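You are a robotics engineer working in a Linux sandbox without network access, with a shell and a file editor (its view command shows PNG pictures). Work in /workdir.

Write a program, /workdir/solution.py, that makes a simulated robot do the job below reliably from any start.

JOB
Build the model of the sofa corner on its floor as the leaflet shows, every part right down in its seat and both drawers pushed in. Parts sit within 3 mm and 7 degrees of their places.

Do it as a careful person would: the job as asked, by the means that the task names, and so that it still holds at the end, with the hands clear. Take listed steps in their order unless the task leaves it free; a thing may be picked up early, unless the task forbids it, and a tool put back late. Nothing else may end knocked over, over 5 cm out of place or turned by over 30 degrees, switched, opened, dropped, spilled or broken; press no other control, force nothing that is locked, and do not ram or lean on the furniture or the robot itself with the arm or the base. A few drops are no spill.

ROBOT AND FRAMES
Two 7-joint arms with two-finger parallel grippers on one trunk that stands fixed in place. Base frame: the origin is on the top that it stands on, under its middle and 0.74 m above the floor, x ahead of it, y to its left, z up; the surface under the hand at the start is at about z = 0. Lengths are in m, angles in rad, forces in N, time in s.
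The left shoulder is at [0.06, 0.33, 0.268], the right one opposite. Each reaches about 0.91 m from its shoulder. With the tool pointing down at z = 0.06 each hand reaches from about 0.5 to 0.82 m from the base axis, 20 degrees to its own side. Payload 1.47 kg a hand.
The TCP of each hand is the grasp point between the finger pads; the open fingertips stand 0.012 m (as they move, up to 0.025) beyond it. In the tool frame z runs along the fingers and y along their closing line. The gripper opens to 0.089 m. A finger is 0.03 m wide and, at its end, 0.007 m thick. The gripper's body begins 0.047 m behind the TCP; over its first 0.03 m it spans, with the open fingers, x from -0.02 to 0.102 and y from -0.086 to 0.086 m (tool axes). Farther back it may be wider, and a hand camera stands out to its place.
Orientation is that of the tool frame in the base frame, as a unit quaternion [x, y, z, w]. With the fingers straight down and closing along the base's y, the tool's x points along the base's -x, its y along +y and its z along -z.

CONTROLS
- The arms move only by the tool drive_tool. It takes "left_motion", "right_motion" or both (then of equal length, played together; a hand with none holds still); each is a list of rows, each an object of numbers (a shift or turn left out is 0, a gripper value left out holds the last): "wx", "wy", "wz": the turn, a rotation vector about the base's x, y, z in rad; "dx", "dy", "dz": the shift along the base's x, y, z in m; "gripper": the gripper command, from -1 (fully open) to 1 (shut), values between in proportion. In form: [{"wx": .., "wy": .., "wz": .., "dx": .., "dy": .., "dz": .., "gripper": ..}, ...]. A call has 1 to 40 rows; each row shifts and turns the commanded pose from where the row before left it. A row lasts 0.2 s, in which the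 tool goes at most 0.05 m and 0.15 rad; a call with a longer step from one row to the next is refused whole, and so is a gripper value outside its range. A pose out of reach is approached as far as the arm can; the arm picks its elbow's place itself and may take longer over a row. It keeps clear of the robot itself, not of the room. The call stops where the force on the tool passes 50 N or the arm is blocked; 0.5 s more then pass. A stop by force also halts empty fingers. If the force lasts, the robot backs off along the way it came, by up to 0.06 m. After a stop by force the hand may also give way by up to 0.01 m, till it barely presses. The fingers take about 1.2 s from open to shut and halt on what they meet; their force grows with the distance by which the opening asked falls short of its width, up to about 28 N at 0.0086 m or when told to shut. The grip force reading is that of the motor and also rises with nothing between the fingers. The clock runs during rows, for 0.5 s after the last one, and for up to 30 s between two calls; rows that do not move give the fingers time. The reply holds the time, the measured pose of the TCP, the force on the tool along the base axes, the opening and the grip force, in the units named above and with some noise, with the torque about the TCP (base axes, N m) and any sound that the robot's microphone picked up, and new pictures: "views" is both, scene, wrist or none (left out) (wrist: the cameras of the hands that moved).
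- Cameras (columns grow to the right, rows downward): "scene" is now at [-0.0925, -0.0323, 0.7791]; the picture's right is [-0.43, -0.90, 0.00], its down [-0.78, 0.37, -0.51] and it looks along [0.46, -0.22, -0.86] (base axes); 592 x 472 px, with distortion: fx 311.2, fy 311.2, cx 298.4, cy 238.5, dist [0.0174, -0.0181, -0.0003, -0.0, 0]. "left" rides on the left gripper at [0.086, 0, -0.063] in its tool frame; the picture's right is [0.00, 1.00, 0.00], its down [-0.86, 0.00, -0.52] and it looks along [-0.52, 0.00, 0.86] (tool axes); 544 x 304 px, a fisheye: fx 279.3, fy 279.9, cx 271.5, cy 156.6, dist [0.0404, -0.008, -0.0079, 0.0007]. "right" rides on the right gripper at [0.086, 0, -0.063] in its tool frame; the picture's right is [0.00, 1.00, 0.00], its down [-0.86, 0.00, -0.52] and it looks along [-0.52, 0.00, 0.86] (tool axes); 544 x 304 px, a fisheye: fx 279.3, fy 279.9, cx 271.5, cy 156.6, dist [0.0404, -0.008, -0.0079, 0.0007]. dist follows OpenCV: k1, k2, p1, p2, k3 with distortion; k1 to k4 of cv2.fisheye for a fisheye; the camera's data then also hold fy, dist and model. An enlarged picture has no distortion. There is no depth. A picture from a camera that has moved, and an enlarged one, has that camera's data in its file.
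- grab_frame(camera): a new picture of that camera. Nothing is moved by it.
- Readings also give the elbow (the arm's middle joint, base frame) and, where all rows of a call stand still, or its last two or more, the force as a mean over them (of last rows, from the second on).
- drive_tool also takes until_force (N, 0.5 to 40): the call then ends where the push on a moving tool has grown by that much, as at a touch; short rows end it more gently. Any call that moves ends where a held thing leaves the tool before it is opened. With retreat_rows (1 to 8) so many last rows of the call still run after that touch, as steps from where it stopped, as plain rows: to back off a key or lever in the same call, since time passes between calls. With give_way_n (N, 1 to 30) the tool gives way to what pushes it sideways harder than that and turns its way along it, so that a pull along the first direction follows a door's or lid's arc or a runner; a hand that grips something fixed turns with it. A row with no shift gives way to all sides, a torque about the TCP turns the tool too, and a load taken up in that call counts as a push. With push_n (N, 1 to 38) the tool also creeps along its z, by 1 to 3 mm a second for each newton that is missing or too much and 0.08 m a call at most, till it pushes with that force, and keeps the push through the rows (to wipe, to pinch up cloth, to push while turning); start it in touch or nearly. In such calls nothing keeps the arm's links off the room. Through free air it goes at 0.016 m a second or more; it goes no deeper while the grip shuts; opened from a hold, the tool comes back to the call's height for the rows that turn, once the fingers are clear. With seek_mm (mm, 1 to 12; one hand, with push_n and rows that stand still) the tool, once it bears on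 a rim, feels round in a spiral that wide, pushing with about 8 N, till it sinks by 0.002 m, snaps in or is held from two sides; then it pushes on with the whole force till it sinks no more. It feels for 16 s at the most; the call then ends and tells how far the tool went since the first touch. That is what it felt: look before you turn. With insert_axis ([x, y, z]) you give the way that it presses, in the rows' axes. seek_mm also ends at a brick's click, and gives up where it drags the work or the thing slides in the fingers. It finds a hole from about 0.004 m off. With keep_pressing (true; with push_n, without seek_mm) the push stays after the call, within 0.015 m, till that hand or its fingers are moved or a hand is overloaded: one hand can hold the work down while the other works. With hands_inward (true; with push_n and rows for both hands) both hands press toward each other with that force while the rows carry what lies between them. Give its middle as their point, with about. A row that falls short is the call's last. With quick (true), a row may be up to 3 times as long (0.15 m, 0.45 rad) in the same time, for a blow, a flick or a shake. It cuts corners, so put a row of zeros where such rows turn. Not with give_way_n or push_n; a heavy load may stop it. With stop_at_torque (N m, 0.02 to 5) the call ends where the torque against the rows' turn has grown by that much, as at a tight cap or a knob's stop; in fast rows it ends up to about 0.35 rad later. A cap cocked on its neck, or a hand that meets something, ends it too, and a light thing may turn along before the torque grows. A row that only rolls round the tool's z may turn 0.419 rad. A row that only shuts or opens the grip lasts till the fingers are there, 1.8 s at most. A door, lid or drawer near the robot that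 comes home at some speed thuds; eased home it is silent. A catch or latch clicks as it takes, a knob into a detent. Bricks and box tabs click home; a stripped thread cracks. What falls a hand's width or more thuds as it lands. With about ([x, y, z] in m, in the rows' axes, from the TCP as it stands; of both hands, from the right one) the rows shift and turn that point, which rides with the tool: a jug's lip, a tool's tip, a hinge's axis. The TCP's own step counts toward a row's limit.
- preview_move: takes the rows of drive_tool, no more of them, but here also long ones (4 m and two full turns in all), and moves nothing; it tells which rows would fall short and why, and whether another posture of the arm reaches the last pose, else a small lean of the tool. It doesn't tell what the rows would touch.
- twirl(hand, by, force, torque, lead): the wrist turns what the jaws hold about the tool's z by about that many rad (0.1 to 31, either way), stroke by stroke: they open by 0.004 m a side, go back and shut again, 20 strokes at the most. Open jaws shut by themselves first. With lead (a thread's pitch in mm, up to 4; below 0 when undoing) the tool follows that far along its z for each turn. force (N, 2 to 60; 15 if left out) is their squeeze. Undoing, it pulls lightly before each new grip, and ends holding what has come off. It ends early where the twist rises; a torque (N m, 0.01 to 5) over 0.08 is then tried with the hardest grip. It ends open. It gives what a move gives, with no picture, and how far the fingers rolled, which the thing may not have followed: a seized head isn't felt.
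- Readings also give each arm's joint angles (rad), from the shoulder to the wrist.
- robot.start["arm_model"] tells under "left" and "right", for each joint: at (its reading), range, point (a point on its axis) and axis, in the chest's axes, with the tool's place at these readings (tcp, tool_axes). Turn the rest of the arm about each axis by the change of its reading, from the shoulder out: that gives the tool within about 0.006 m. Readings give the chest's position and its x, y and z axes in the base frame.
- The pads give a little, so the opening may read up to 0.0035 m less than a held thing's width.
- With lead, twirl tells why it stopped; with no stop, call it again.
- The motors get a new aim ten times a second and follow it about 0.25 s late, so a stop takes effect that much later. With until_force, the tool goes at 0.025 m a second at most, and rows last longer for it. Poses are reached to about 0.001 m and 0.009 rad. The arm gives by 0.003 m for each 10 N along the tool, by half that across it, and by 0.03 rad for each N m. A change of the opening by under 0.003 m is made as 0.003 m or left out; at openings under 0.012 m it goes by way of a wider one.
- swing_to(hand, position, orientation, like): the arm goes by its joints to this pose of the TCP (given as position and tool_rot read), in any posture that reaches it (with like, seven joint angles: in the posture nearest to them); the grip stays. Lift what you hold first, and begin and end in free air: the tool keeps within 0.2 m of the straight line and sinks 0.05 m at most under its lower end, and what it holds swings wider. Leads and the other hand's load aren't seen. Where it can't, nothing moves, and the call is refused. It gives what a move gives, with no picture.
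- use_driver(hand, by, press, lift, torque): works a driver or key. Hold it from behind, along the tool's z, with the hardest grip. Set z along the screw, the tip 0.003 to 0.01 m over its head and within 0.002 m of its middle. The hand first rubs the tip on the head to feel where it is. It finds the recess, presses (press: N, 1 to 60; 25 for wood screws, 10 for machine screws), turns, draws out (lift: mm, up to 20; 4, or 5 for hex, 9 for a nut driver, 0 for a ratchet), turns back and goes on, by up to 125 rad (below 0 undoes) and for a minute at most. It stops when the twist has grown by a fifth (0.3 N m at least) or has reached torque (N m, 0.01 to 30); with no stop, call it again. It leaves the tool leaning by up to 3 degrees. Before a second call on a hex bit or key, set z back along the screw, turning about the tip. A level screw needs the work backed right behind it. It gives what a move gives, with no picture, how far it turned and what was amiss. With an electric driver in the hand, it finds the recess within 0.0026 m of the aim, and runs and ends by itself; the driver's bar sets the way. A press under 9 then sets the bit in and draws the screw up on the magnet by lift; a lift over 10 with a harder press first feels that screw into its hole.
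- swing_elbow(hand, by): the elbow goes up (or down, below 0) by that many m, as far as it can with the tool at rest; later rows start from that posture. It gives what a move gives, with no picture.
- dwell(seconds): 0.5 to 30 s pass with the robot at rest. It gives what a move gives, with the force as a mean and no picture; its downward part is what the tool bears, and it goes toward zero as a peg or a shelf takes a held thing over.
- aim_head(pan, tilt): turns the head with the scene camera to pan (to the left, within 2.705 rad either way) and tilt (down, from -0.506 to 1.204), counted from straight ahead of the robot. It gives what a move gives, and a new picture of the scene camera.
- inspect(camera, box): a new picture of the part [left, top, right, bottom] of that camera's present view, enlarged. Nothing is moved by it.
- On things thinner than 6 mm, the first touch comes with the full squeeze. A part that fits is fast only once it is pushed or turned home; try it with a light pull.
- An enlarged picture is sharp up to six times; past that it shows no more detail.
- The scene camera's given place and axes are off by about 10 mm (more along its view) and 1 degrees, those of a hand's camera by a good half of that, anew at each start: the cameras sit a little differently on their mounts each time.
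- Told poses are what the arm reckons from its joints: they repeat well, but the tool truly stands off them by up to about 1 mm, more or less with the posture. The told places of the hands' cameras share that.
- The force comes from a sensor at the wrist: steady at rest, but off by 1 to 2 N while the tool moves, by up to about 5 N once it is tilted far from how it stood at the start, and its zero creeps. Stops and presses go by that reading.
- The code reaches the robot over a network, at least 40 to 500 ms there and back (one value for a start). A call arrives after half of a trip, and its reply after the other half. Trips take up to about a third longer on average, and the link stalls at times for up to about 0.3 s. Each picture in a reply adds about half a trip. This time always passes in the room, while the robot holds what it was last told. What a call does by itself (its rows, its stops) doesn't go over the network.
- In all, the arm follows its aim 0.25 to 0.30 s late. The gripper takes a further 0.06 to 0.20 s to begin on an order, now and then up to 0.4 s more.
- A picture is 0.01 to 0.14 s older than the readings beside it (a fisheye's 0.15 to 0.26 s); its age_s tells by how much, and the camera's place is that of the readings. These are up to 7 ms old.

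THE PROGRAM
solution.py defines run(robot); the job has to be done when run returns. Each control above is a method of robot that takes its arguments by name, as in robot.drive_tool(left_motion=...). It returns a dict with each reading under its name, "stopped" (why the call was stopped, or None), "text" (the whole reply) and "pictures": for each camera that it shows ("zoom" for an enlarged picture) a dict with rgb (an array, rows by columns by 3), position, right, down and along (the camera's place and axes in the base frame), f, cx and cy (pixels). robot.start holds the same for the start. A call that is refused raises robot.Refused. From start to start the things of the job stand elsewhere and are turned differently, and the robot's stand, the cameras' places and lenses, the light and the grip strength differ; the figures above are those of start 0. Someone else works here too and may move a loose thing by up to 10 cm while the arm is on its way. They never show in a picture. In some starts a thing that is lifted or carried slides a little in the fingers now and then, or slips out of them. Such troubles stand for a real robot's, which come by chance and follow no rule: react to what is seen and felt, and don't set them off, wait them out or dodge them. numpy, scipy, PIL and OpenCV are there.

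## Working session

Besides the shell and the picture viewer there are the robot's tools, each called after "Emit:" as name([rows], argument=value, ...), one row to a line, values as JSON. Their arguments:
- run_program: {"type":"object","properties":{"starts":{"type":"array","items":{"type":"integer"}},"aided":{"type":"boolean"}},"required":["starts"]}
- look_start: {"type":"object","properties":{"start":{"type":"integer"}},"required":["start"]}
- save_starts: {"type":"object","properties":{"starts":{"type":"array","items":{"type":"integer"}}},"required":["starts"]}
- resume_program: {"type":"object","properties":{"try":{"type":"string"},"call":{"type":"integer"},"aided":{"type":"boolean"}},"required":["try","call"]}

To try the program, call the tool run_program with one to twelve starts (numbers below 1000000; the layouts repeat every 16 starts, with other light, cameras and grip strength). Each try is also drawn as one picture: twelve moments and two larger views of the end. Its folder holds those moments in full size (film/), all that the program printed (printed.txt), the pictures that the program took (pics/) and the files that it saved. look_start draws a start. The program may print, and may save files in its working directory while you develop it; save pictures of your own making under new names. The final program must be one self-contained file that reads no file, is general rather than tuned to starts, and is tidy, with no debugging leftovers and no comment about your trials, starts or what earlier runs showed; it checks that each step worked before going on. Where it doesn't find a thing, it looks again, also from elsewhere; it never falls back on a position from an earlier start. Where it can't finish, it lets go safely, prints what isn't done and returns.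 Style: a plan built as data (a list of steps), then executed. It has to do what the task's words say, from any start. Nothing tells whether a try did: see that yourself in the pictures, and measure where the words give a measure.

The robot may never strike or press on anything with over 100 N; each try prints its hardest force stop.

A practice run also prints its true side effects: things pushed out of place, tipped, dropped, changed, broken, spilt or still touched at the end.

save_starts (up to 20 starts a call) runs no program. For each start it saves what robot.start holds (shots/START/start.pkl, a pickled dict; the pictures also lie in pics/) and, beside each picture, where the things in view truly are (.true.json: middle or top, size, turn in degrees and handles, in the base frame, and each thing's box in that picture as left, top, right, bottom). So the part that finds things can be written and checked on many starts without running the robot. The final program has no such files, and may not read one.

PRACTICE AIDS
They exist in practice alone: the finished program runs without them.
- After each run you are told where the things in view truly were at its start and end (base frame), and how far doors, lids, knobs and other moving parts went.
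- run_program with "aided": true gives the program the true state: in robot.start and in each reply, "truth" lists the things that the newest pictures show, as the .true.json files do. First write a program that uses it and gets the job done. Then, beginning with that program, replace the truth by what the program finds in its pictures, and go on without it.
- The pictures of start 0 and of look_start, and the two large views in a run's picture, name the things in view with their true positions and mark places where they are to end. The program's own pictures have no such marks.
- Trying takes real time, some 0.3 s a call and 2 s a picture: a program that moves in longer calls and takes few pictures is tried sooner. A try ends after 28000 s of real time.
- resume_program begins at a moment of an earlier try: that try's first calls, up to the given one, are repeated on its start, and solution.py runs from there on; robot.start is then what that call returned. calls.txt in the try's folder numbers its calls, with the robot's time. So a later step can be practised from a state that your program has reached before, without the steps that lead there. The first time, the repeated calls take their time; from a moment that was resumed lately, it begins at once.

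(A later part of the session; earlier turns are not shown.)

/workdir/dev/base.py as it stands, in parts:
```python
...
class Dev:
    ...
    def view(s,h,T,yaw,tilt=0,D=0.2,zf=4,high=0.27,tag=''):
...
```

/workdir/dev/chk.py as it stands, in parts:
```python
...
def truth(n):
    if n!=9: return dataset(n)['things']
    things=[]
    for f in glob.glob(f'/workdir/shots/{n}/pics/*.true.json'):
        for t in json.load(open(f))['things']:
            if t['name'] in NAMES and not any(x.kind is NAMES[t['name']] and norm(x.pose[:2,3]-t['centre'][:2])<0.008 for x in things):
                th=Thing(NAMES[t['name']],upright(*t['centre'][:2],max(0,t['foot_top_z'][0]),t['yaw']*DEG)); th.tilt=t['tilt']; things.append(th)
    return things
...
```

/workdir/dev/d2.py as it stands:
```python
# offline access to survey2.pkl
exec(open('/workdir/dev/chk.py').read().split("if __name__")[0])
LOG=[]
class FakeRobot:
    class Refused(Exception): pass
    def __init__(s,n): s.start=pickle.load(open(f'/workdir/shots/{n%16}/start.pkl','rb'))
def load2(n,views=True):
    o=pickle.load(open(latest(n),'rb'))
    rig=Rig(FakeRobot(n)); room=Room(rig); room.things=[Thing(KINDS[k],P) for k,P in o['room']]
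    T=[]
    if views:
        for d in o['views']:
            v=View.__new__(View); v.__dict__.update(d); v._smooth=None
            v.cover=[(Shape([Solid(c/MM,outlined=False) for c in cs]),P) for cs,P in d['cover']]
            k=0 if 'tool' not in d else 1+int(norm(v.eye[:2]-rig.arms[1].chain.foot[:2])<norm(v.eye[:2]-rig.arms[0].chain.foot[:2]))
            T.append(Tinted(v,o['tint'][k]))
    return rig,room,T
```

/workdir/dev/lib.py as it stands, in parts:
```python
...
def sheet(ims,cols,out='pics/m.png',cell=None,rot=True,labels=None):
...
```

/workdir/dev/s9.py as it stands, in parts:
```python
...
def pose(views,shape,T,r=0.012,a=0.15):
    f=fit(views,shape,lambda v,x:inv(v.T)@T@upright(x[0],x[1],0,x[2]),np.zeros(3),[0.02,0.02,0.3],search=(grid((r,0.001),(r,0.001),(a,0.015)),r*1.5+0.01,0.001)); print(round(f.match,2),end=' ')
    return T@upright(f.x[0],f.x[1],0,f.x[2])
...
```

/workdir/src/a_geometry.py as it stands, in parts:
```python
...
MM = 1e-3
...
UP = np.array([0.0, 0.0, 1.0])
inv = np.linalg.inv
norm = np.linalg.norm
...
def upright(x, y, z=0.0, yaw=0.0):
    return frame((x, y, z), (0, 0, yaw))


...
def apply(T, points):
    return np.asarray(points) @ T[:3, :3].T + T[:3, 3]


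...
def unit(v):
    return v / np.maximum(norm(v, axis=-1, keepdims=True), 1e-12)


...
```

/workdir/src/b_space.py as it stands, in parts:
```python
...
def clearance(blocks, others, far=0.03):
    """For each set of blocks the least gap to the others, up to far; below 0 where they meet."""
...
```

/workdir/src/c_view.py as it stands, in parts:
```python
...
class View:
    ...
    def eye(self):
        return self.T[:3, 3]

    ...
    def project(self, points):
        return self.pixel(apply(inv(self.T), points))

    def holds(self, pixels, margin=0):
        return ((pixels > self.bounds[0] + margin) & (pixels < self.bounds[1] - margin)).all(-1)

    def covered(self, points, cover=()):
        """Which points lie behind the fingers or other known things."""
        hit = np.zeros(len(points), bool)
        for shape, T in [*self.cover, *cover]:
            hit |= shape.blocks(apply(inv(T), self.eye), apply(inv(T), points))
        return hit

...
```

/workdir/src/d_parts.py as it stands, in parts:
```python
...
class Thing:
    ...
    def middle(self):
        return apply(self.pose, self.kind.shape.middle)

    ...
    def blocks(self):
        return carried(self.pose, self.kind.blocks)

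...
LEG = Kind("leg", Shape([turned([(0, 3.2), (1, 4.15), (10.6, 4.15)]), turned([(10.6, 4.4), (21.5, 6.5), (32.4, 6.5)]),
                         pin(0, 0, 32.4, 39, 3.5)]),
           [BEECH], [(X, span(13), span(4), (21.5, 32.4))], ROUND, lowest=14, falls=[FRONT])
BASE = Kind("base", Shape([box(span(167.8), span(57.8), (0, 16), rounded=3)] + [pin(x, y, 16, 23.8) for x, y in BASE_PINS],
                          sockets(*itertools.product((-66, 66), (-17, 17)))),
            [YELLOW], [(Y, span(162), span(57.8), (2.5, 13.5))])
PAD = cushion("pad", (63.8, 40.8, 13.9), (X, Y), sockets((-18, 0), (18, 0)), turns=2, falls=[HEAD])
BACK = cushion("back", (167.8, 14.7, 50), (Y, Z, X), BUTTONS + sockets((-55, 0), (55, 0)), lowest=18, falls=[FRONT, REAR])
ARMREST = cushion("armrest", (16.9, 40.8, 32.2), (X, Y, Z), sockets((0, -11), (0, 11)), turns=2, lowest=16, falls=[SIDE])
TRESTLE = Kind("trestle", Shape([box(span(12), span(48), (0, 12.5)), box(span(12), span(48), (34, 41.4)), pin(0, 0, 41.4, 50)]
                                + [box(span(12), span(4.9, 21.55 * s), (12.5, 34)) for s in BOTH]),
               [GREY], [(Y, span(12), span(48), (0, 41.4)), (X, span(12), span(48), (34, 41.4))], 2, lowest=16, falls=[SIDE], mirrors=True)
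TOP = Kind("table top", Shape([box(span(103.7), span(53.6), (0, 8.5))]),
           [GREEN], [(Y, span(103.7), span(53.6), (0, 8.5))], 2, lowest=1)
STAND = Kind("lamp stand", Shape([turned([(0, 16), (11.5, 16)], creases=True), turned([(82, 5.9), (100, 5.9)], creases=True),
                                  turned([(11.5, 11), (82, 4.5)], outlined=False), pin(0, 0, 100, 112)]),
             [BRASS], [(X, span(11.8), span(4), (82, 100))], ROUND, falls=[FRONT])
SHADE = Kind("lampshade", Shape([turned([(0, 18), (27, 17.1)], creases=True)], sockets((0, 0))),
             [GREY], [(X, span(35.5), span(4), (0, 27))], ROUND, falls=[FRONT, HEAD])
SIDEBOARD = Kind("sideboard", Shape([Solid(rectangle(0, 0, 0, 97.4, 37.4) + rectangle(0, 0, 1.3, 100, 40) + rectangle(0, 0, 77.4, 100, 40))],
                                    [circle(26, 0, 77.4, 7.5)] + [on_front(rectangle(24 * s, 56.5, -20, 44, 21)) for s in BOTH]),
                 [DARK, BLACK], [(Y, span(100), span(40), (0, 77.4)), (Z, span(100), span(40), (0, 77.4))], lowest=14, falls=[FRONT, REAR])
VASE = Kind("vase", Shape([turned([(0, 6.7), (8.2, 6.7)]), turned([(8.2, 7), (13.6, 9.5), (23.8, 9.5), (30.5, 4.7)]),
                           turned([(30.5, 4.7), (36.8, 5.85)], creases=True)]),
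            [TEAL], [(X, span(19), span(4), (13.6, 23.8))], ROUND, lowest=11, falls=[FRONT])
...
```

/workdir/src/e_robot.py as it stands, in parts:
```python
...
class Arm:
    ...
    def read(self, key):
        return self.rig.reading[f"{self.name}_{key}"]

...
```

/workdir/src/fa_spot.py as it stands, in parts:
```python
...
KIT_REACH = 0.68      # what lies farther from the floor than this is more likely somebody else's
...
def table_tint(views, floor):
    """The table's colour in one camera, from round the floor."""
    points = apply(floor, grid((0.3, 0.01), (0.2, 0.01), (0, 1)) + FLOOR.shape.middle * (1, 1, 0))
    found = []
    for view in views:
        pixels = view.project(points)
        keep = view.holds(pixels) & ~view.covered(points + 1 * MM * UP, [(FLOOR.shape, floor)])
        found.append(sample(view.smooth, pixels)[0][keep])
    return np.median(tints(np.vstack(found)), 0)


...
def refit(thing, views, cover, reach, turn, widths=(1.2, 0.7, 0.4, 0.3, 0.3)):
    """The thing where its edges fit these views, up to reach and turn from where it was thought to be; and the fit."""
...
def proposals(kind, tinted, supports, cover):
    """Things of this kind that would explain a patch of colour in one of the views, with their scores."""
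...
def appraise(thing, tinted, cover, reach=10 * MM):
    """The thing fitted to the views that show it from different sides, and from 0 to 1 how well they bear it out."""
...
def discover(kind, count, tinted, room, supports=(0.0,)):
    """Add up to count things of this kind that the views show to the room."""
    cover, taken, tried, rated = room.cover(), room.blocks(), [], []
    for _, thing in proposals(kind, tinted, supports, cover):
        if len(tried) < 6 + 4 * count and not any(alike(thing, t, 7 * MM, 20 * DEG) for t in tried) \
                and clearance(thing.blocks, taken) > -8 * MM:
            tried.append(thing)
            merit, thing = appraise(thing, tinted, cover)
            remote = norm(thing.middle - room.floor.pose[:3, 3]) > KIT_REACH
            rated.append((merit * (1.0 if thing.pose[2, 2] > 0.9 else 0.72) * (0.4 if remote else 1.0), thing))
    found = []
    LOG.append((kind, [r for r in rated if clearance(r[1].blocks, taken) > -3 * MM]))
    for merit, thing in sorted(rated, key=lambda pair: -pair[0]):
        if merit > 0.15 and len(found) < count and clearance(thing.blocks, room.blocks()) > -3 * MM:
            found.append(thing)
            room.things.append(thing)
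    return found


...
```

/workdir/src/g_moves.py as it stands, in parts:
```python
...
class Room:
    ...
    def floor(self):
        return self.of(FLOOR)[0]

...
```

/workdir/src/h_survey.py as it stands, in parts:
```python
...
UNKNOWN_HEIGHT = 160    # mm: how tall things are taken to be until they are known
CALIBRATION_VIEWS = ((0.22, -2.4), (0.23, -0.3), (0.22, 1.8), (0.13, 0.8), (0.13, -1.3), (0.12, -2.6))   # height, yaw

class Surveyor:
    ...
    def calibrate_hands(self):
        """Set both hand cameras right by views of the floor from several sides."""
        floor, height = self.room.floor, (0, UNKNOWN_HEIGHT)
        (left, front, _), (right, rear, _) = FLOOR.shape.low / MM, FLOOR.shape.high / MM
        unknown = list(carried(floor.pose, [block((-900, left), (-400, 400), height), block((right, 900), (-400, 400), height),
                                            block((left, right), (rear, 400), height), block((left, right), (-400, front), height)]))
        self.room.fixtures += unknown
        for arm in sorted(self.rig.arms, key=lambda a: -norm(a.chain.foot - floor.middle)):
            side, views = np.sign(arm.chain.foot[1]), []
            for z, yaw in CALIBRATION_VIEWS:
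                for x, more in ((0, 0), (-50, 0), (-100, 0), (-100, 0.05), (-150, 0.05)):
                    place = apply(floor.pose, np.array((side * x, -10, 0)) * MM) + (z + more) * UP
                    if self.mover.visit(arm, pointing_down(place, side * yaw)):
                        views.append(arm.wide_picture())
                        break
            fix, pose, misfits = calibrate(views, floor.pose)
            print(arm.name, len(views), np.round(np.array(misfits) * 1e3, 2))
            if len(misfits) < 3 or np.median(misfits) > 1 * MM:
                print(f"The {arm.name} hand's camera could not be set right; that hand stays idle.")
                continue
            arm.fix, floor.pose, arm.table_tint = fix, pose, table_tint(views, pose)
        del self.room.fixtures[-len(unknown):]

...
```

Emit:
run_program(starts=[8,10,11,12,13,14,15])

```text
start 8: the program ran to its end; ended at 218 s after 147 calls; force stops 0; side effects: none; picture: runs/019_start8/film.png
truly, at the start (base frame, m): model sofa leg middle [0.17, 0.207, 0.02], turned 166.0 degrees; model sofa leg middle [0.496, -0.056, 0.02], turned 74.0 degrees; model sofa leg middle [0.165, -0.001, 0.02], turned 58.0 degrees; model sofa leg middle [0.336, -0.034, 0.02], turned 161.0 degrees; model sofa base middle [0.32, 0.089, 0.012], turned 66.0 degrees; model seat pad middle [0.459, 0.136, 0.007], turned 93.0 degrees; model armrest middle [0.16, 0.116, 0.016], turned -22.0 degrees; model seat pad middle [0.477, -0.152, 0.007], turned 1.0 degrees; model armrest middle [0.456, 0.219, 0.016], turned 19.0 degrees; model sofa back middle [0.567, 0.027, 0.025], turned -74.0 degrees; model table trestle middle [0.235, -0.47, 0.025], turned -77.0 degrees; model table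 trestle middle [0.159, -0.467, 0.025], turned -54.0 degrees; model table top middle [0.379, -0.538, 0.005], turned -90.0 degrees; model lamp stand middle [0.291, -0.567, 0.056], turned -53.0 degrees; model lampshade middle [0.214, -0.618, 0.014], turned 13.0 degrees; model sideboard middle [0.114, -0.592, 0.039], turned -100.0 degrees
truly, at the end (base frame, m): model sofa leg middle [0.17, 0.207, 0.02], turned 166.0 degrees; model sofa leg middle [0.496, -0.056, 0.02], turned 74.0 degrees; model sofa leg middle [0.165, -0.001, 0.02], turned 58.0 degrees; model sofa leg middle [0.336, -0.034, 0.02], turned 161.0 degrees; model sofa base middle [0.32, 0.089, 0.012], turned 66.0 degrees; model seat pad middle [0.459, 0.136, 0.007], turned 93.0 degrees; model armrest middle [0.16, 0.116, 0.016], turned -22.0 degrees; model seat pad middle [0.477, -0.152, 0.007], turned 1.0 degrees; model armrest middle [0.456, 0.219, 0.016], turned 19.0 degrees; model sofa back middle [0.567, 0.027, 0.025], turned -74.0 degrees; model table trestle middle [0.235, -0.47, 0.025], turned -77.0 degrees; model table top middle [0.379, -0.538, 0.005], turned -90.0 degrees; model lamp stand middle [0.291, -0.567, 0.056], turned -53.0 degrees; model lampshade middle [0.214, -0.618, 0.014], turned 13.0 degrees; model sideboard middle [0.114, -0.592, 0.039], turned -100.0 degrees; model drawer middle [0.325, -0.642, 0.01], turned -147.0 degrees
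left 6 [0.25 0.25 0.24 0.41 0.27 0.24]
right 6 [0.41 0.07 0.41 0.22 0.19 0.29]
missing {} 20 views 290 s

start 10: the program ran to its end; ended at 314 s after 211 calls; force stops 0; side effects: none; picture: runs/019_start10/film.png
truly, at the start (base frame, m): model sofa leg middle [0.151, -0.295, 0.006], turned 125.0 degrees; model sofa leg middle [0.421, 0.041, 0.02], turned 147.0 degrees; model sofa leg middle [0.108, 0.111, 0.02], turned 60.0 degrees; model sofa base middle [0.34, 0.08, 0.012], turned -92.0 degrees; model seat pad middle [0.445, 0.187, 0.007], turned -106.0 degrees; model armrest middle [0.347, 0.23, 0.016], turned 27.0 degrees; model seat pad middle [0.475, -0.251, 0.007], turned -67.0 degrees; model armrest middle [0.171, 0.205, 0.016], turned 137.0 degrees; model sofa back middle [0.479, 0.024, 0.025], turned 80.0 degrees; model table trestle middle [0.115, -0.404, 0.025], turned -94.0 degrees; model table trestle middle [0.194, -0.55, 0.025], turned -78.0 degrees; model table top middle [0.297, -0.508, 0.005], turned -97.0 degrees; model lamp stand middle [0.409, -0.779, 0.056], turned 57.0 degrees; model lampshade middle [0.141, -0.706, 0.014], turned 153.0 degrees; model sideboard middle [0.1, -0.571, 0.039], turned 70.0 degrees; model drawer middle [0.295, -0.66, 0.01], turned -57.0 degrees
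truly, at the end (base frame, m): model sofa leg middle [0.063, -0.155, 0.02], turned 144.0 degrees; model sofa leg middle [0.151, -0.295, 0.006], turned 125.0 degrees; model sofa leg middle [0.421, 0.041, 0.02], turned 147.0 degrees; model sofa leg middle [0.108, 0.111, 0.02], turned 60.0 degrees; model sofa base middle [0.34, 0.08, 0.012], turned -92.0 degrees; model seat pad middle [0.445, 0.187, 0.007], turned -106.0 degrees; model armrest middle [0.347, 0.23, 0.016], turned 27.0 degrees; model seat pad middle [0.475, -0.251, 0.007], turned -67.0 degrees; model armrest middle [0.171, 0.205, 0.016], turned 137.0 degrees; model sofa back middle [0.479, 0.024, 0.025], turned 80.0 degrees; model table trestle middle [0.115, -0.404, 0.025], turned -94.0 degrees; model table top middle [0.297, -0.508, 0.005], turned -97.0 degrees; model lamp stand middle [0.409, -0.779, 0.056], turned 57.0 degrees; model lampshade middle [0.141, -0.706, 0.014], turned 153.0 degrees; model drawer middle [0.295, -0.66, 0.01], turned -57.0 degrees; model drawer middle [0.376, -0.699, 0.01], turned -71.0 degrees
left 6 [0.22 0.11 0.13 0.15 0.11 0.34]
right 6 [0.29 0.18 0.26 0.38 0.19 0.17]
missing {'leg': 1} 41 views 324 s

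start 11: the program ran to its end; ended at 186 s after 147 calls; force stops 0; side effects: none; picture: runs/019_start11/film.png
truly, at the start (base frame, m): model sofa leg middle [0.149, 0.073, 0.02], turned -95.0 degrees; model sofa leg middle [0.399, 0.268, 0.02], turned -59.0 degrees; model sofa leg middle [0.089, -0.163, 0.02], turned 75.0 degrees; model sofa leg middle [0.135, -0.174, 0.02], turned 61.0 degrees; model sofa base middle [0.301, 0.052, 0.012], turned -89.0 degrees; model seat pad middle [0.393, 0.106, 0.007], turned 15.0 degrees; model armrest middle [0.605, 0.047, 0.016], turned 159.0 degrees; model seat pad middle [0.471, -0.25, 0.007], turned -85.0 degrees; model armrest middle [0.473, 0.085, 0.016], turned 88.0 degrees; model sofa back middle [0.487, -0.057, 0.025], turned -86.0 degrees; model table trestle middle [0.257, -0.489, 0.025], turned -95.0 degrees; model table trestle middle [0.106, -0.436, 0.025], turned -68.0 degrees; model table top middle [0.373, -0.521, 0.005], turned -73.0 degrees; model lamp stand middle [0.263, -0.711, 0.056], turned 64.0 degrees; model lampshade middle [0.48, -0.397, 0.014], turned -74.0 degrees; model sideboard middle [0.099, -0.567, 0.039], turned 165.0 degrees
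truly, at the end (base frame, m): model sofa leg middle [0.149, 0.073, 0.02], turned -95.0 degrees; model sofa leg middle [0.399, 0.268, 0.02], turned -59.0 degrees; model sofa leg middle [0.089, -0.163, 0.02], turned 75.0 degrees; model sofa leg middle [0.135, -0.174, 0.02], turned 61.0 degrees; model sofa base middle [0.301, 0.052, 0.012], turned -89.0 degrees; model seat pad middle [0.393, 0.106, 0.007], turned 15.0 degrees; model armrest middle [0.605, 0.047, 0.016], turned 159.0 degrees; model seat pad middle [0.471, -0.25, 0.007], turned -85.0 degrees; model armrest middle [0.473, 0.085, 0.016], turned 88.0 degrees; model sofa back middle [0.487, -0.057, 0.025], turned -86.0 degrees; model table trestle middle [0.257, -0.489, 0.025], turned -95.0 degrees; model table trestle middle [0.106, -0.436, 0.025], turned -68.0 degrees; model table top middle [0.373, -0.521, 0.005], turned -73.0 degrees; model lamp stand middle [0.263, -0.711, 0.056], turned 64.0 degrees; model lampshade middle [0.48, -0.397, 0.014], turned -74.0 degrees; model drawer middle [0.279, -0.569, 0.01], turned -152.0 degrees
left 6 [0.31 0.34 0.24 0.31 0.14 0.23]
right 6 [0.32 0.12 0.26 0.28 0.18 0.3 ]
missing {} 20 views 274 s

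start 12: the program ran to its end; ended at 228 s after 153 calls; force stops 0; side effects: none; picture: runs/019_start12/film.png
truly, at the start (base frame, m): model sofa leg middle [0.091, 0.124, 0.02], turned -144.0 degrees; model sofa leg middle [0.249, 0.25, 0.02], turned 66.0 degrees; model sofa leg middle [0.205, 0.425, 0.02], turned 124.0 degrees; model sofa leg middle [0.423, 0.26, 0.02], turned -93.0 degrees; model sofa base middle [0.3, 0.295, 0.012], turned -90.0 degrees; model seat pad middle [0.492, 0.049, 0.007], turned 80.0 degrees; model armrest middle [0.47, 0.519, 0.016], turned 81.0 degrees; model seat pad middle [0.435, 0.411, 0.007], turned 84.0 degrees; model armrest middle [0.37, 0.291, 0.016], turned 144.0 degrees; model sofa back middle [0.564, 0.327, 0.025], turned -87.0 degrees; model table trestle middle [0.339, -0.204, 0.025], turned -87.0 degrees; model table trestle middle [0.227, -0.272, 0.025], turned -67.0 degrees; model table top middle [0.554, -0.483, 0.005], turned 85.0 degrees; model lamp stand middle [0.157, -0.271, 0.056], turned 123.0 degrees; model lampshade middle [0.387, -0.545, 0.014], turned 26.0 degrees; model sideboard middle [0.126, -0.119, 0.039], turned -135.0 degrees
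truly, at the end (base frame, m): model sofa leg middle [0.091, 0.124, 0.02], turned -144.0 degrees; model sofa leg middle [0.249, 0.25, 0.02], turned 66.0 degrees; model sofa leg middle [0.205, 0.425, 0.02], turned 124.0 degrees; model sofa leg middle [0.423, 0.26, 0.02], turned -93.0 degrees; model sofa base middle [0.3, 0.295, 0.012], turned -90.0 degrees; model seat pad middle [0.492, 0.049, 0.007], turned 80.0 degrees; model armrest middle [0.47, 0.519, 0.016], turned 81.0 degrees; model seat pad middle [0.435, 0.411, 0.007], turned 84.0 degrees; model armrest middle [0.37, 0.291, 0.016], turned 144.0 degrees; model sofa back middle [0.564, 0.327, 0.025], turned -87.0 degrees; model table trestle middle [0.339, -0.204, 0.025], turned -87.0 degrees; model table trestle middle [0.227, -0.272, 0.025], turned -67.0 degrees; model table top middle [0.554, -0.483, 0.005], turned 85.0 degrees; model lamp stand middle [0.157, -0.271, 0.056], turned 123.0 degrees; model lampshade middle [0.387, -0.545, 0.014], turned 26.0 degrees; model sideboard middle [0.126, -0.119, 0.039], turned -135.0 degrees
right 6 [0.41 0.17 0.21 0.2  0.14 0.35]
left 6 [0.23 0.32 0.17 0.35 0.21 0.28]
missing {} 22 views 299 s

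start 13: the program ran to its end; ended at 177 s after 151 calls; force stops 0; side effects: none; picture: runs/019_start13/film.png
truly, at the start (base frame, m): model sofa leg middle [0.169, 0.246, 0.02], turned -1.0 degrees; model sofa leg middle [0.128, -0.073, 0.02], turned -149.0 degrees; model sofa leg middle [0.495, 0.206, 0.02], turned -6.0 degrees; model sofa leg middle [0.125, 0.243, 0.02], turned 15.0 degrees; model sofa base middle [0.298, 0.151, 0.012], turned -87.0 degrees; model seat pad middle [0.384, 0.115, 0.007], turned -89.0 degrees; model armrest middle [0.032, 0.19, 0.016], turned -77.0 degrees; model seat pad middle [0.431, 0.406, 0.007], turned 78.0 degrees; model armrest middle [0.511, 0.097, 0.016], turned 77.0 degrees; model sofa back middle [0.447, 0.17, 0.025], turned -96.0 degrees; model table trestle middle [0.325, -0.379, 0.025], turned -68.0 degrees; model table trestle middle [0.215, -0.424, 0.025], turned -98.0 degrees; model table top middle [0.111, -0.168, 0.005], turned 177.0 degrees; model lamp stand middle [0.591, -0.51, 0.056], turned 115.0 degrees; model lampshade middle [0.531, -0.482, 0.014], turned -154.0 degrees; model sideboard middle [0.16, -0.562, 0.039], turned 94.0 degrees
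truly, at the end (base frame, m): model sofa leg middle [0.169, 0.246, 0.02], turned -1.0 degrees; model sofa leg middle [0.128, -0.073, 0.02], turned -149.0 degrees; model sofa leg middle [0.495, 0.206, 0.02], turned -6.0 degrees; model sofa leg middle [0.125, 0.243, 0.02], turned 15.0 degrees; model sofa base middle [0.298, 0.151, 0.012], turned -87.0 degrees; model seat pad middle [0.384, 0.115, 0.007], turned -89.0 degrees; model armrest middle [0.032, 0.19, 0.016], turned -77.0 degrees; model seat pad middle [0.431, 0.406, 0.007], turned 78.0 degrees; model armrest middle [0.511, 0.097, 0.016], turned 77.0 degrees; model sofa back middle [0.447, 0.17, 0.025], turned -96.0 degrees; model table trestle middle [0.325, -0.379, 0.025], turned -68.0 degrees; model table trestle middle [0.215, -0.424, 0.025], turned -98.0 degrees; model table top middle [0.111, -0.168, 0.005], turned 177.0 degrees; model lamp stand middle [0.591, -0.51, 0.056], turned 115.0 degrees; model lampshade middle [0.531, -0.482, 0.014], turned -154.0 degrees; model drawer middle [0.327, -0.476, 0.01], turned 162.0 degrees
left 6 [0.29 0.22 0.19 0.29 0.24 0.3 ]
right 6 [0.59 0.26 0.45 0.55 0.24 0.52]
missing {} 21 views 285 s

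start 14: the program ran to its end; ended at 211 s after 145 calls; force stops 0; side effects: none; picture: runs/019_start14/film.png
truly, at the start (base frame, m): model sofa leg middle [0.478, -0.164, 0.02], turned -134.0 degrees; model sofa leg middle [0.24, 0.171, 0.02], turned -30.0 degrees; model sofa leg middle [0.016, -0.125, 0.02], turned -117.0 degrees; model sofa leg middle [0.117, 0.175, 0.02], turned -114.0 degrees; model sofa base middle [0.319, 0.091, 0.012], turned 95.0 degrees; model seat pad middle [0.164, 0.239, 0.007], turned -59.0 degrees; model armrest middle [0.386, 0.189, 0.016], turned 178.0 degrees; model seat pad middle [0.108, 0.075, 0.007], turned 175.0 degrees; model armrest middle [0.481, -0.099, 0.016], turned -157.0 degrees; model sofa back middle [0.464, 0.111, 0.025], turned 5.0 degrees; model table trestle middle [0.151, -0.412, 0.025], turned -103.0 degrees; model table trestle middle [0.311, -0.543, 0.025], turned -91.0 degrees; model table top middle [0.121, -0.626, 0.005], turned -47.0 degrees; model lamp stand middle [0.38, -0.482, 0.056], turned -46.0 degrees; model lampshade middle [0.289, -0.783, 0.014], turned -41.0 degrees; model sideboard middle [0.335, -0.593, 0.039], turned -6.0 degrees
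truly, at the end (base frame, m): model sofa leg middle [0.478, -0.164, 0.02], turned -134.0 degrees; model sofa leg middle [0.24, 0.171, 0.02], turned -30.0 degrees; model sofa leg middle [0.016, -0.125, 0.02], turned -117.0 degrees; model sofa leg middle [0.117, 0.175, 0.02], turned -114.0 degrees; model sofa base middle [0.319, 0.091, 0.012], turned 95.0 degrees; model seat pad middle [0.164, 0.239, 0.007], turned -59.0 degrees; model armrest middle [0.386, 0.189, 0.016], turned 178.0 degrees; model seat pad middle [0.108, 0.075, 0.007], turned 175.0 degrees; model armrest middle [0.481, -0.099, 0.016], turned -157.0 degrees; model sofa back middle [0.464, 0.111, 0.025], turned 5.0 degrees; model table trestle middle [0.151, -0.412, 0.025], turned -103.0 degrees; model table trestle middle [0.311, -0.543, 0.025], turned -91.0 degrees; model lamp stand middle [0.38, -0.482, 0.056], turned -46.0 degrees; model lampshade middle [0.289, -0.783, 0.014], turned -41.0 degrees; model sideboard middle [0.335, -0.593, 0.039], turned -6.0 degrees; model drawer middle [0.553, -0.512, 0.01], turned 14.0 degrees
left 6 [0.43 0.21 0.19 0.2  0.13 0.27]
right 6 [0.35 0.09 0.32 0.27 0.3  0.19]
missing {} 20 views 284 s

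start 15: the program ran to its end; ended at 181 s after 149 calls; force stops 0; side effects: none; picture: runs/019_start15/film.png
truly, at the start (base frame, m): model sofa leg middle [0.096, -0.07, 0.02], turned -23.0 degrees; model sofa leg middle [0.073, 0.064, 0.02], turned 39.0 degrees; model sofa leg middle [0.111, 0.014, 0.02], turned 48.0 degrees; model sofa leg middle [0.143, -0.091, 0.02], turned -84.0 degrees; model sofa base middle [0.07, 0.16, 0.012], turned 166.0 degrees; model seat pad middle [0.217, 0.293, 0.007], turned 132.0 degrees; model armrest middle [0.376, 0.25, 0.016], turned -141.0 degrees; model seat pad middle [0.312, 0.115, 0.007], turned 49.0 degrees; model armrest middle [0.342, 0.348, 0.016], turned -40.0 degrees; model sofa back middle [0.538, 0.201, 0.025], turned 7.0 degrees; model table trestle middle [0.306, -0.387, 0.025], turned -76.0 degrees; model table trestle middle [0.195, -0.445, 0.025], turned -78.0 degrees; model table top middle [0.124, -0.196, 0.005], turned -117.0 degrees; model lamp stand middle [0.545, -0.616, 0.056], turned 179.0 degrees; model lampshade middle [0.395, -0.622, 0.014], turned -44.0 degrees; model sideboard middle [0.476, -0.266, 0.039], turned -101.0 degrees
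truly, at the end (base frame, m): model sofa leg middle [0.096, -0.07, 0.02], turned -23.0 degrees; model sofa leg middle [0.073, 0.064, 0.02], turned 39.0 degrees; model sofa leg middle [0.111, 0.014, 0.02], turned 48.0 degrees; model sofa leg middle [0.143, -0.091, 0.02], turned -84.0 degrees; model sofa base middle [0.07, 0.16, 0.012], turned 166.0 degrees; model seat pad middle [0.217, 0.293, 0.007], turned 132.0 degrees; model armrest middle [0.376, 0.25, 0.016], turned -141.0 degrees; model seat pad middle [0.312, 0.115, 0.007], turned 49.0 degrees; model armrest middle [0.342, 0.348, 0.016], turned -40.0 degrees; model sofa back middle [0.538, 0.201, 0.025], turned 7.0 degrees; model table trestle middle [0.306, -0.387, 0.025], turned -76.0 degrees; model table top middle [0.124, -0.196, 0.005], turned -117.0 degrees; model lamp stand middle [0.545, -0.616, 0.056], turned 179.0 degrees; model lampshade middle [0.395, -0.622, 0.014], turned -44.0 degrees; model sideboard middle [0.476, -0.266, 0.039], turned -101.0 degrees; model drawer middle [0.382, -0.431, 0.01], turned -62.0 degrees
left 6 [0.16 0.22 0.18 0.21 0.14 0.26]
right 6 [0.34 0.29 0.43 0.28 0.31 0.28]
missing {} 21 views 269 s
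```

```bash
cd /workdir && python dev/chk.py 8 10 11 12 13 14 15; cat > dev/u3.py <<'E'
# crops about a point: u3.py n x y z r
exec(open('/workdir/dev/d2.py').read())
ims=[]
a=sys.argv[1:]
for i in range(0,len(a),5):
    rig,room,T=load2(int(a[i])); P=np.array(list(map(float,a[i+1:i+4]))); R=float(a[i+4])
    c=0
    for t in sorted(T,key=lambda t:norm(t.view.eye-P)/t.view.focal[0]):
        v=t.view; p=v.project(P)
        if v.holds(p,5) and c<5 and not v.covered(P[None])[0]:
            p=p.astype(int); r=int(v.focal[0]*R/norm(v.eye-P)); c+=1
            ims.append(cv2.copyMakeBorder(v.rgb[...,::-1],r,r,r,r,0)[p[1]:p[1]+2*r,p[0]:p[0]+2*r])
    while len(ims)%5: ims.append(np.zeros((10,10,3),np.uint8))
sheet(ims,5,cell=190,rot=False)
E
rm -f pics/m.png; python dev/u3.py 10 0.151 -0.295 0.006 0.06 7 0.67 -0.28 0.01 0.06 12 0.249 0.25 0.02 0.07
```

```text
8 24 truth 16 med 1.4 ['trestle d3.3 yaw4 up1.0 tilt0'] []
10 23 truth 17 med 1.6 ['leg d3.6 yaw0 up1.0 tilt0', 'leg d168.9 yaw0 up1.0 tilt84', 'back d14.2 yaw0 up1.0 tilt0', 'trestle d6.2 yaw-1 up1.0 tilt0', 'trestle d4.7 yaw-2 up1.0 tilt0', 'table top d3.5 yaw-1 up1.0 tilt0', 'lampshade d377.6 yaw0 up-0.0 tilt0', 'sideboard d4.2 yaw-1 up1.0 tilt0'] ['lampshade lying [ 0.48 -0.88]']
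11 24 truth 16 med 0.9 [] []
12 24 truth 16 med 0.6 [] []
13 24 truth 17 med 1.2 ['back d3.1 yaw0 up1.0 tilt0', 'lamp stand d3.1 yaw0 up1.0 tilt0'] []
14 24 truth 16 med 1.4 ['leg d3.2 yaw0 up1.0 tilt0'] []
15 24 truth 16 med 1.3 ['back d1.0 yaw-180 up1.0 tilt0'] []
```

View /workdir/pics/m.png

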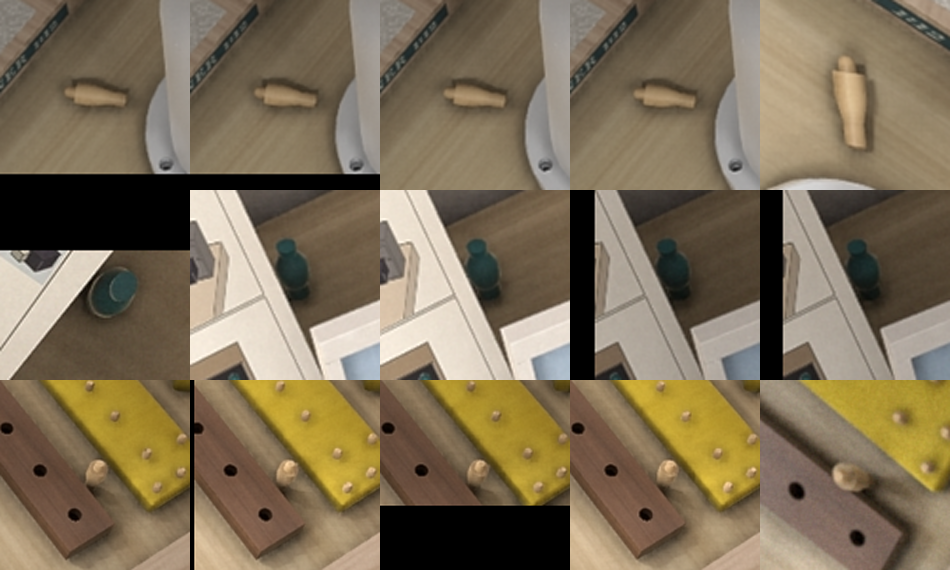

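```bash
cd /workdir && (python dev/u2.py leg,lampshade,back 10 > /tmp/a.txt &  python dev/u2.py vase 7 > /tmp/b.txt; wait); cat /tmp/a.txt /tmp/b.txt | sed 's/np.float64//g'
cat > dev/u4.py <<'E'
exec(open('/workdir/dev/d2.py').read())
rig,room,T=load2(10); T=T[:20]
room.things=[t for t in room.things if t.kind not in (LEG,SHADE)]
cover=room.cover()
for kind,P in((LEG,(0.151,-0.295)),(SHADE,(0.141,-0.706))):
    pr=proposals(kind,T,(0.,),cover)
    print(kind.name,len(pr),[(i,round(s,2),t.pose[2,2].round(1)) for i,(s,t) in enumerate(pr) if norm(t.middle[:2]-P)<0.02][:8])
    for s,t in [p for p in pr if norm(p[1].middle[:2]-P)<0.02][:3]:
        m,th=appraise(t,T,cover); print(m,getattr(th,'info',None),th.middle)
rig,room,T=load2(7); T=T[:20]
room.things=[t for t in room.things if t.kind not in (VASE,)]
cover=room.cover()
for x in (0.66,0.665,0.67,0.675):
    m,th=appraise(Thing(VASE,upright(x,-0.28)),T,cover); print(m,getattr(th,'info',None),th.middle*1e3,clearance(th.blocks,room.blocks()))
E
python dev/u4.py | sed 's/np.float64//g'
```

```text
   back [((0.44), [0.48, 0.04], ''), ((0.41), [0.48, 0.02], ''), ((0.41), [0.48, 0.02], ''), ((0.4), [0.48, 0.02], '')]
   lampshade [((0.45), [0.48, -0.88], 'L'), ((0.32), [0.14, -0.7], ''), ((0.19), [0.14, -0.7], 'L'), ((0.11), [0.14, -0.7], 'L')]
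   leg [((0.44), [0.11, 0.11], ''), ((0.37), [0.42, 0.04], ''), ((0.28), [0.42, 0.04], ''), ((0.17), [0.06, -0.15], ''), ((0.15), [0.07, -0.15], ''), ((0.15), [0.16, -0.29], 'L'), ((0.13), [0.16, -0.29], 'L')]
10 23 truth 17 med 1.6 ['leg d3.6 yaw0 up1.0 tilt0', 'leg d168.9 yaw0 up1.0 tilt84', 'back d14.2 yaw0 up1.0 tilt0', 'trestle d6.2 yaw-1 up1.0 tilt0', 'trestle d4.7 yaw-2 up1.0 tilt0', 'table top d3.5 yaw-1 up1.0 tilt0', 'lampshade d377.6 yaw0 up-0.0 tilt0', 'sideboard d4.2 yaw-1 up1.0 tilt0'] ['lampshade lying [ 0.48 -0.88]']
   vase [((0.44), [0.67, -0.28], 'L'), ((0.41), [0.67, -0.29], ''), ((0.26), [0.68, -0.29], 'L'), ((0.19), [0.68, -0.29], 'L')]
7 23 truth 16 med 1.0 ['trestle d200.3 yaw-25 up1.0 tilt0'] ['vase lying [ 0.67 -0.28]']
leg 141 [(28, 0.52, (0.1)), (29, 0.51, (0.1)), (33, 0.5, (0.1)), (35, 0.46, (0.1)), (50, 0.39, (0.1)), (51, 0.38, (0.1)), (53, 0.38, (0.1)), (57, 0.37, (1.0))]
0.20398818121597406 ([0.25, 0.22, 0.36, 0.49, 0.43], 0.62) [ 0.16 -0.29  0.01]
0.20422239378467422 ([0.23, 0.19, 0.35, 0.49, 0.44], 0.62) [ 0.16 -0.29  0.01]
0.17525134637717946 ([0.27, 0.25, 0.39, 0.47, 0.45], 0.56) [ 0.16 -0.29  0.01]
lampshade 283 [(0, 0.81, (1.0)), (1, 0.79, (-1.0)), (2, 0.79, (-0.0)), (3, 0.79, (1.0)), (4, 0.78, (1.0)), (5, 0.77, (-0.0)), (6, 0.77, (-0.0)), (7, 0.77, (-1.0))]
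0.32193812195303534 ([0.66, 0.75, 0.67, 0.56, 0.43], 0.62) [ 0.14 -0.7   0.01]
0.2611461737201805 ([0.78, 0.72, 0.65, 0.56, 0.49], 0.55) [ 0.14 -0.7   0.01]
0.14753637931522637 ([0.77, 0.62, 0.63, 0.62, 0.59], 0.41) [ 0.14 -0.7   0.02]
0.39684351150280656 ([0.61, 0.69], 0.71) [ 668.85 -285.35   18.4 ] 0.0
0.4220327173911313 ([0.62, 0.69], 0.74) [ 669.02 -285.34   18.4 ] 0.0
0.3868978846278601 ([0.57, 0.7], 0.71) [ 669.06 -285.28   18.4 ] 0.0
0.27734149321993234 ([0.66], 0.64) [ 671.73 -279.35   18.4 ] 0.0
```

```bash
cd /workdir && cat > dev/u5.py <<'E'
exec(open('/workdir/dev/d2.py').read())
for n in map(int,sys.argv[1:]):
    rig,room,T=load2(n); 
    print('layout',n)
    for i,t in enumerate(T[:20]):
        v=t.view; out=[]
        for th in truth(n):
            if th.kind in (BASE,BACK,SIDEBOARD,PAD,TOP,STAND,ARMREST) and v.holds(v.project(th.middle),40) and not v.covered(th.middle[None])[0]:
                x,f=refit(th,[v],(),0.01,0.05,(2,1.3,1,.7))
                if f.match>0.6: out.append(f'{th.kind.name[:4]}({th.middle[0]:.2f},{th.middle[1]:.2f}) {f.x[0]*1e3:.1f},{f.x[1]*1e3:.1f}')
        print(i,'H' if not hasattr(v,'tool') else 'h',' | '.join(out[:4]))
E
python dev/u5.py 10
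```

```text
layout 10
0 H base(0.34,0.08) -1.4,-0.2 | pad(0.45,0.19) -0.8,-0.2 | armr(0.35,0.23) -1.2,-0.3 | armr(0.17,0.20) -0.7,1.4
1 H base(0.34,0.08) -1.2,-0.2 | pad(0.45,0.19) -0.5,-0.2 | armr(0.35,0.23) -1.0,-0.2 | armr(0.17,0.20) -0.6,1.3
2 H pad(0.47,-0.25) -3.2,-0.7
3 H base(0.34,0.08) -1.2,-0.3 | pad(0.45,0.19) -0.5,-0.1 | pad(0.47,-0.25) -3.0,-0.7 | back(0.48,0.02) -1.4,-0.5
4 H side(0.10,-0.57) -0.4,1.2
5 H pad(0.47,-0.25) 1.5,-2.0
6 H side(0.10,-0.57) -0.3,1.2
7 H side(0.10,-0.57) -0.4,1.2
8 h base(0.34,0.08) 0.7,-1.0 | pad(0.45,0.19) 0.8,-1.3 | armr(0.35,0.23) 0.5,-1.7 | armr(0.17,0.20) 1.2,-1.8
9 h base(0.34,0.08) 0.1,-0.6 | pad(0.45,0.19) 0.0,-0.2 | armr(0.35,0.23) 0.5,-1.0 | armr(0.17,0.20) 1.2,-0.2
10 h base(0.34,0.08) -0.1,-0.3 | pad(0.45,0.19) -0.5,-0.2 | armr(0.35,0.23) 0.1,-0.5 | armr(0.17,0.20) 0.7,-0.2
11 h base(0.34,0.08) -0.7,-0.5 | pad(0.45,0.19) -0.7,-0.2 | armr(0.35,0.23) -0.1,-0.1 | armr(0.17,0.20) 0.5,0.7
12 h tabl(0.30,-0.51) 5.4,-1.6 | side(0.10,-0.57) 4.0,0.7
13 h tabl(0.30,-0.51) 4.2,0.0 | lamp(0.41,-0.78) -0.0,-1.8 | side(0.10,-0.57) 3.3,2.4
14 h tabl(0.30,-0.51) 2.7,1.9 | lamp(0.41,-0.78) -1.3,0.1 | side(0.10,-0.57) 2.3,4.7
15 h pad(0.47,-0.25) 3.8,0.6 | tabl(0.30,-0.51) 1.3,2.7
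16 h pad(0.47,-0.25) 0.8,1.1 | tabl(0.30,-0.51) -1.6,3.2
17 h base(0.34,0.08) 3.5,2.7 | pad(0.47,-0.25) -0.7,0.5 | back(0.48,0.02) 3.0,1.2
18 h base(0.34,0.08) 0.8,0.8 | pad(0.47,-0.25) -2.9,-1.0 | tabl(0.30,-0.51) -5.9,2.1
19 h base(0.34,0.08) -0.1,-0.4 | armr(0.17,0.20) 1.6,1.8 | back(0.48,0.02) -0.2,-1.8
```

```bash
cd /workdir && cat > dev/u6.py <<'E'
exec(open('/workdir/dev/d2.py').read())
for n in map(int,sys.argv[1:]):
    rig,room,T=load2(n); TR=truth(n)
    line=[]
    for i,t in enumerate(T[8:20]):
        v=t.view; out=[]
        d=unit(v.T[:2,2]); R=np.array([d,[-d[1],d[0]]])
        for th in TR:
            if th.kind in (BASE,BACK,SIDEBOARD,PAD,TOP,STAND,ARMREST) and th.tilt<5 and v.holds(v.project(th.middle),40) and not v.covered(th.middle[None])[0]:
                x,f=refit(th,[v],(),0.01,0.05,(2,1.3,1,.7))
                if f.match>0.6: out.append(R@f.x[:2]*1e3)
        arm='LR'[int(norm(v.eye[:2]-rig.arms[1].chain.foot[:2])<norm(v.eye[:2]-rig.arms[0].chain.foot[:2]))]
        if out: m=np.median(out,0); line.append(f'{arm}{m[0]:+.1f},{m[1]:+.1f}')
    print(n,' '.join(line))
E
(python dev/u6.py 0 1 2 3 4 5 6 7 > /tmp/a.txt &  python dev/u6.py 8 10 11 12 13 14 15 > /tmp/b.txt; wait); cat /tmp/a.txt /tmp/b.txt
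```

```text
0 R-0.9,-1.6 L-0.6,-0.5 L+1.3,-0.1 L+1.5,-2.1 R+0.2,-0.2 R+1.0,-0.3 R-0.5,-0.3 R-0.0,-0.4 R-0.9,+0.4 R+1.0,-0.4 L+0.1,-0.6 L+0.1,-0.6
1 R-1.0,+1.3 L-1.1,+2.6 L-3.1,+1.9 L-1.6,+4.4 R-1.8,-0.9 R+0.4,-1.3 R-0.6,-1.2 R+0.6,-1.0 R+0.9,-1.3 R-2.0,-2.0 L-0.5,+0.3 L-1.1,+0.3
2 R+0.6,+1.0 L+0.4,+0.5 L-1.2,+0.6 L-1.3,+1.0 R+1.5,+0.5 R+1.4,+1.2 R+0.9,-0.4 R+0.6,+0.9 R+0.8,+0.5 R+0.9,+1.0 L+1.0,-0.5 L+0.3,+0.4
3 R-2.3,-3.4 L-0.8,-1.1 L+0.0,-0.6 L+1.1,-1.5 L+1.8,-1.8 L+2.6,-3.3 R-1.2,-0.3 R-0.7,-1.0 R-0.7,-0.3 R-0.2,-0.6 R-0.1,-0.8 R+0.3,-0.7
4 R-1.4,-2.3 L-1.5,-1.4 L-2.1,-1.9 L-1.9,-0.8 L-0.8,-1.8 L-1.6,-1.1 L-0.4,-1.5 L-0.4,-1.4 R-1.1,-0.6 R-0.8,-0.8
5 R+1.6,+0.7 L+1.8,-0.8 L+2.0,+0.8 L+1.9,-1.0 R+1.1,+1.1 R+0.7,+1.9 R+0.8,+2.5 R+2.5,+3.6 R+0.7,+1.8 R+2.1,+1.6 L+1.0,+0.2 L-0.4,+0.5
6 R-1.4,-1.4 L-0.9,-0.6 L+0.4,-0.3 L+2.2,-1.7 R+0.1,+1.9 R-1.2,+1.4 R-0.8,+1.6 R-1.1,+1.5 R-0.9,+2.8 R+0.6,+0.1 L-0.3,+0.3 L-0.8,+0.1
7 R+1.7,+1.1 L+1.1,-0.9 L+1.1,+0.3 L+0.5,+0.1 L-0.3,+0.6 L-0.2,+0.9 R+1.2,+1.5 R+1.9,+1.8 R+0.8,+0.3 R+0.5,+1.2 R-0.5,+0.4 R-0.9,+0.4
8 R+2.5,+0.8 L+1.4,-0.1 L+0.7,+0.2 L-0.7,+0.2 R+1.8,+1.3 R+0.4,+1.5 R-0.0,+1.1 R+1.1,+2.8 R-0.1,+0.9 R+2.1,-0.2 L-0.0,-0.8 L+0.8,-0.3
10 R-1.4,-0.5 L-0.5,+0.2 L-0.1,+0.3 L+0.6,+0.1 R-2.8,-3.9 R-0.7,-3.7 R-0.6,-2.7 R-1.0,-2.9 R-0.4,-2.1 R-3.0,-1.2 L+1.2,-2.0 L+0.3,+0.3
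11 R-1.9,-0.0 L-0.5,+0.3 L+0.1,-0.4 L+0.5,-0.8 R-0.1,-0.2 R+0.6,-0.2 R+0.5,-0.5 R+0.4,-0.2 R+0.5,-1.1 R+0.9,-0.4 L+0.5,-0.9 L+0.7,-0.3
12 R+0.4,+0.7 L+1.1,-0.3 L+0.5,+0.3 L+0.8,-0.2 L+0.5,+0.4 L+0.7,-0.1 R+0.7,-1.1 R-0.6,-0.3 R-0.4,+0.4 R+1.7,+0.4
13 R-0.6,-0.0 L+0.2,-0.4 L+0.4,+0.2 L+0.9,-0.5 L+0.1,-0.1 R-1.6,+0.7 R-2.1,-0.6 R-2.5,+0.8 R-2.3,-2.2 R-3.6,+0.6 R-1.9,+0.2 L-1.2,-2.4
14 R-0.7,-2.6 L-0.5,-0.8 L+0.8,-1.0 L+1.0,-2.7 R-0.6,-0.3 R-0.4,-0.7 R-1.1,+0.5 R-1.6,-0.7 R-1.0,+1.0 R+0.4,-0.9 L-0.7,-0.1 L-0.0,-0.1
15 R+0.1,+1.9 L+0.5,+1.4 L-0.9,+1.4 L-0.6,+1.5 L-1.2,+1.5 R-1.9,-3.3 R-1.2,+0.2 R-1.6,-1.4 L-2.0,-1.3
```

```bash
cd /workdir && python - <<'E'
p='src/fa_spot.py'; s=open(p).read()
old=s[s.index("            remote = norm(thing.middle"):s.index("    found = []\n    LOG")]
new="""            aside = abs(apply(inv(room.floor.pose), thing.middle)[0])
            merit *= np.interp(aside, (KIT_REACH - 0.08, KIT_REACH), (1, 0.4))
            rated += [(merit * (1.0 if thing.pose[2, 2] > 0.9 else 0.6), thing)] * bool(merit > 0.15)
"""
s=s.replace(old,new)
s=s.replace("        if merit > 0.15 and len(found) < count","        if len(found) < count")
s=s.replace("    for merit, thing in sorted(rated, key=lambda pair: -pair[0]):","    for _, thing in sorted(rated, key=lambda pair: -pair[0]):")
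open(p,'w').write(s)
p='src/h_survey.py'; s=open(p).read()
s=s.replace("CALIBRATION_VIEWS = ((0.22, -2.4), (0.23, -0.3), (0.22, 1.8), (0.13, 0.8), (0.13, -1.3), (0.12, -2.6))   # height, yaw",
"""CALIBRATION_VIEWS = (((-110, -90, 220), -2.4), ((110, -80, 230), -0.3), ((-20, 60, 220), 1.8),     # place over the floor, yaw
                     ((90, 30, 130), 0.8), ((-90, 10, 130), -1.3), ((0, -90, 120), -2.6))""")
s=s.replace("""            for z, yaw in CALIBRATION_VIEWS:
                for x, more in ((0, 0), (-50, 0), (-100, 0), (-100, 0.05), (-150, 0.05)):
                    place = apply(floor.pose, np.array((side * x, -10, 0)) * MM) + (z + more) * UP
""","""            for (x, y, z), yaw in CALIBRATION_VIEWS:
                for nearer, higher in ((0, 0), (50, 0), (-60, 0), (100, 0), (100, 50), (170, 50), (240, 50)):
                    place = apply(floor.pose, np.array((side * (x - nearer), y, z + higher)) * MM)
""")
open(p,'w').write(s)
E
(python dev/u2.py all 7 > /tmp/a.txt &  python dev/u2.py all 10 > /tmp/b.txt; wait); cat /tmp/a.txt /tmp/b.txt | sed 's/np.float64//g'
python - <<'E'
exec(open('/workdir/dev/d2.py').read())
# complete rooms for planner tests
for n in range(16):
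    if n in (7,10): continue
    rig,room,_=load2(n,False)
    TR=truth(n)
    if n in (0,1,4):
        room.things=[t for t in room.things if t.kind is not TRESTLE]+[t for t in TR if t.kind is TRESTLE]
    pickle.dump([(t.kind.name,t.pose) for t in room.things],open(f'/workdir/dev/set/room{n}.pkl','wb'))
    print(n,len(room.things),end='; ')
E
```

```text
7 24 truth 16 med 1.1 ['trestle d3.1 yaw0 up1.0 tilt0'] []
68 s
10 24 truth 17 med 1.5 ['leg d3.6 yaw0 up1.0 tilt0', 'leg d7.1 yaw0 up0.1 tilt84', 'back d14.2 yaw0 up1.0 tilt0', 'trestle d6.2 yaw-1 up1.0 tilt0', 'trestle d4.7 yaw-2 up1.0 tilt0', 'table top d3.5 yaw-1 up1.0 tilt0', 'sideboard d4.2 yaw-1 up1.0 tilt0'] ['leg lying [ 0.16 -0.29]']
72 s
0 24; 1 24; 2 24; 3 24; 4 24; 5 24; 6 24; 8 24; 9 24; 11 24; 12 24; 13 24; 14 24; 15 24; 
```

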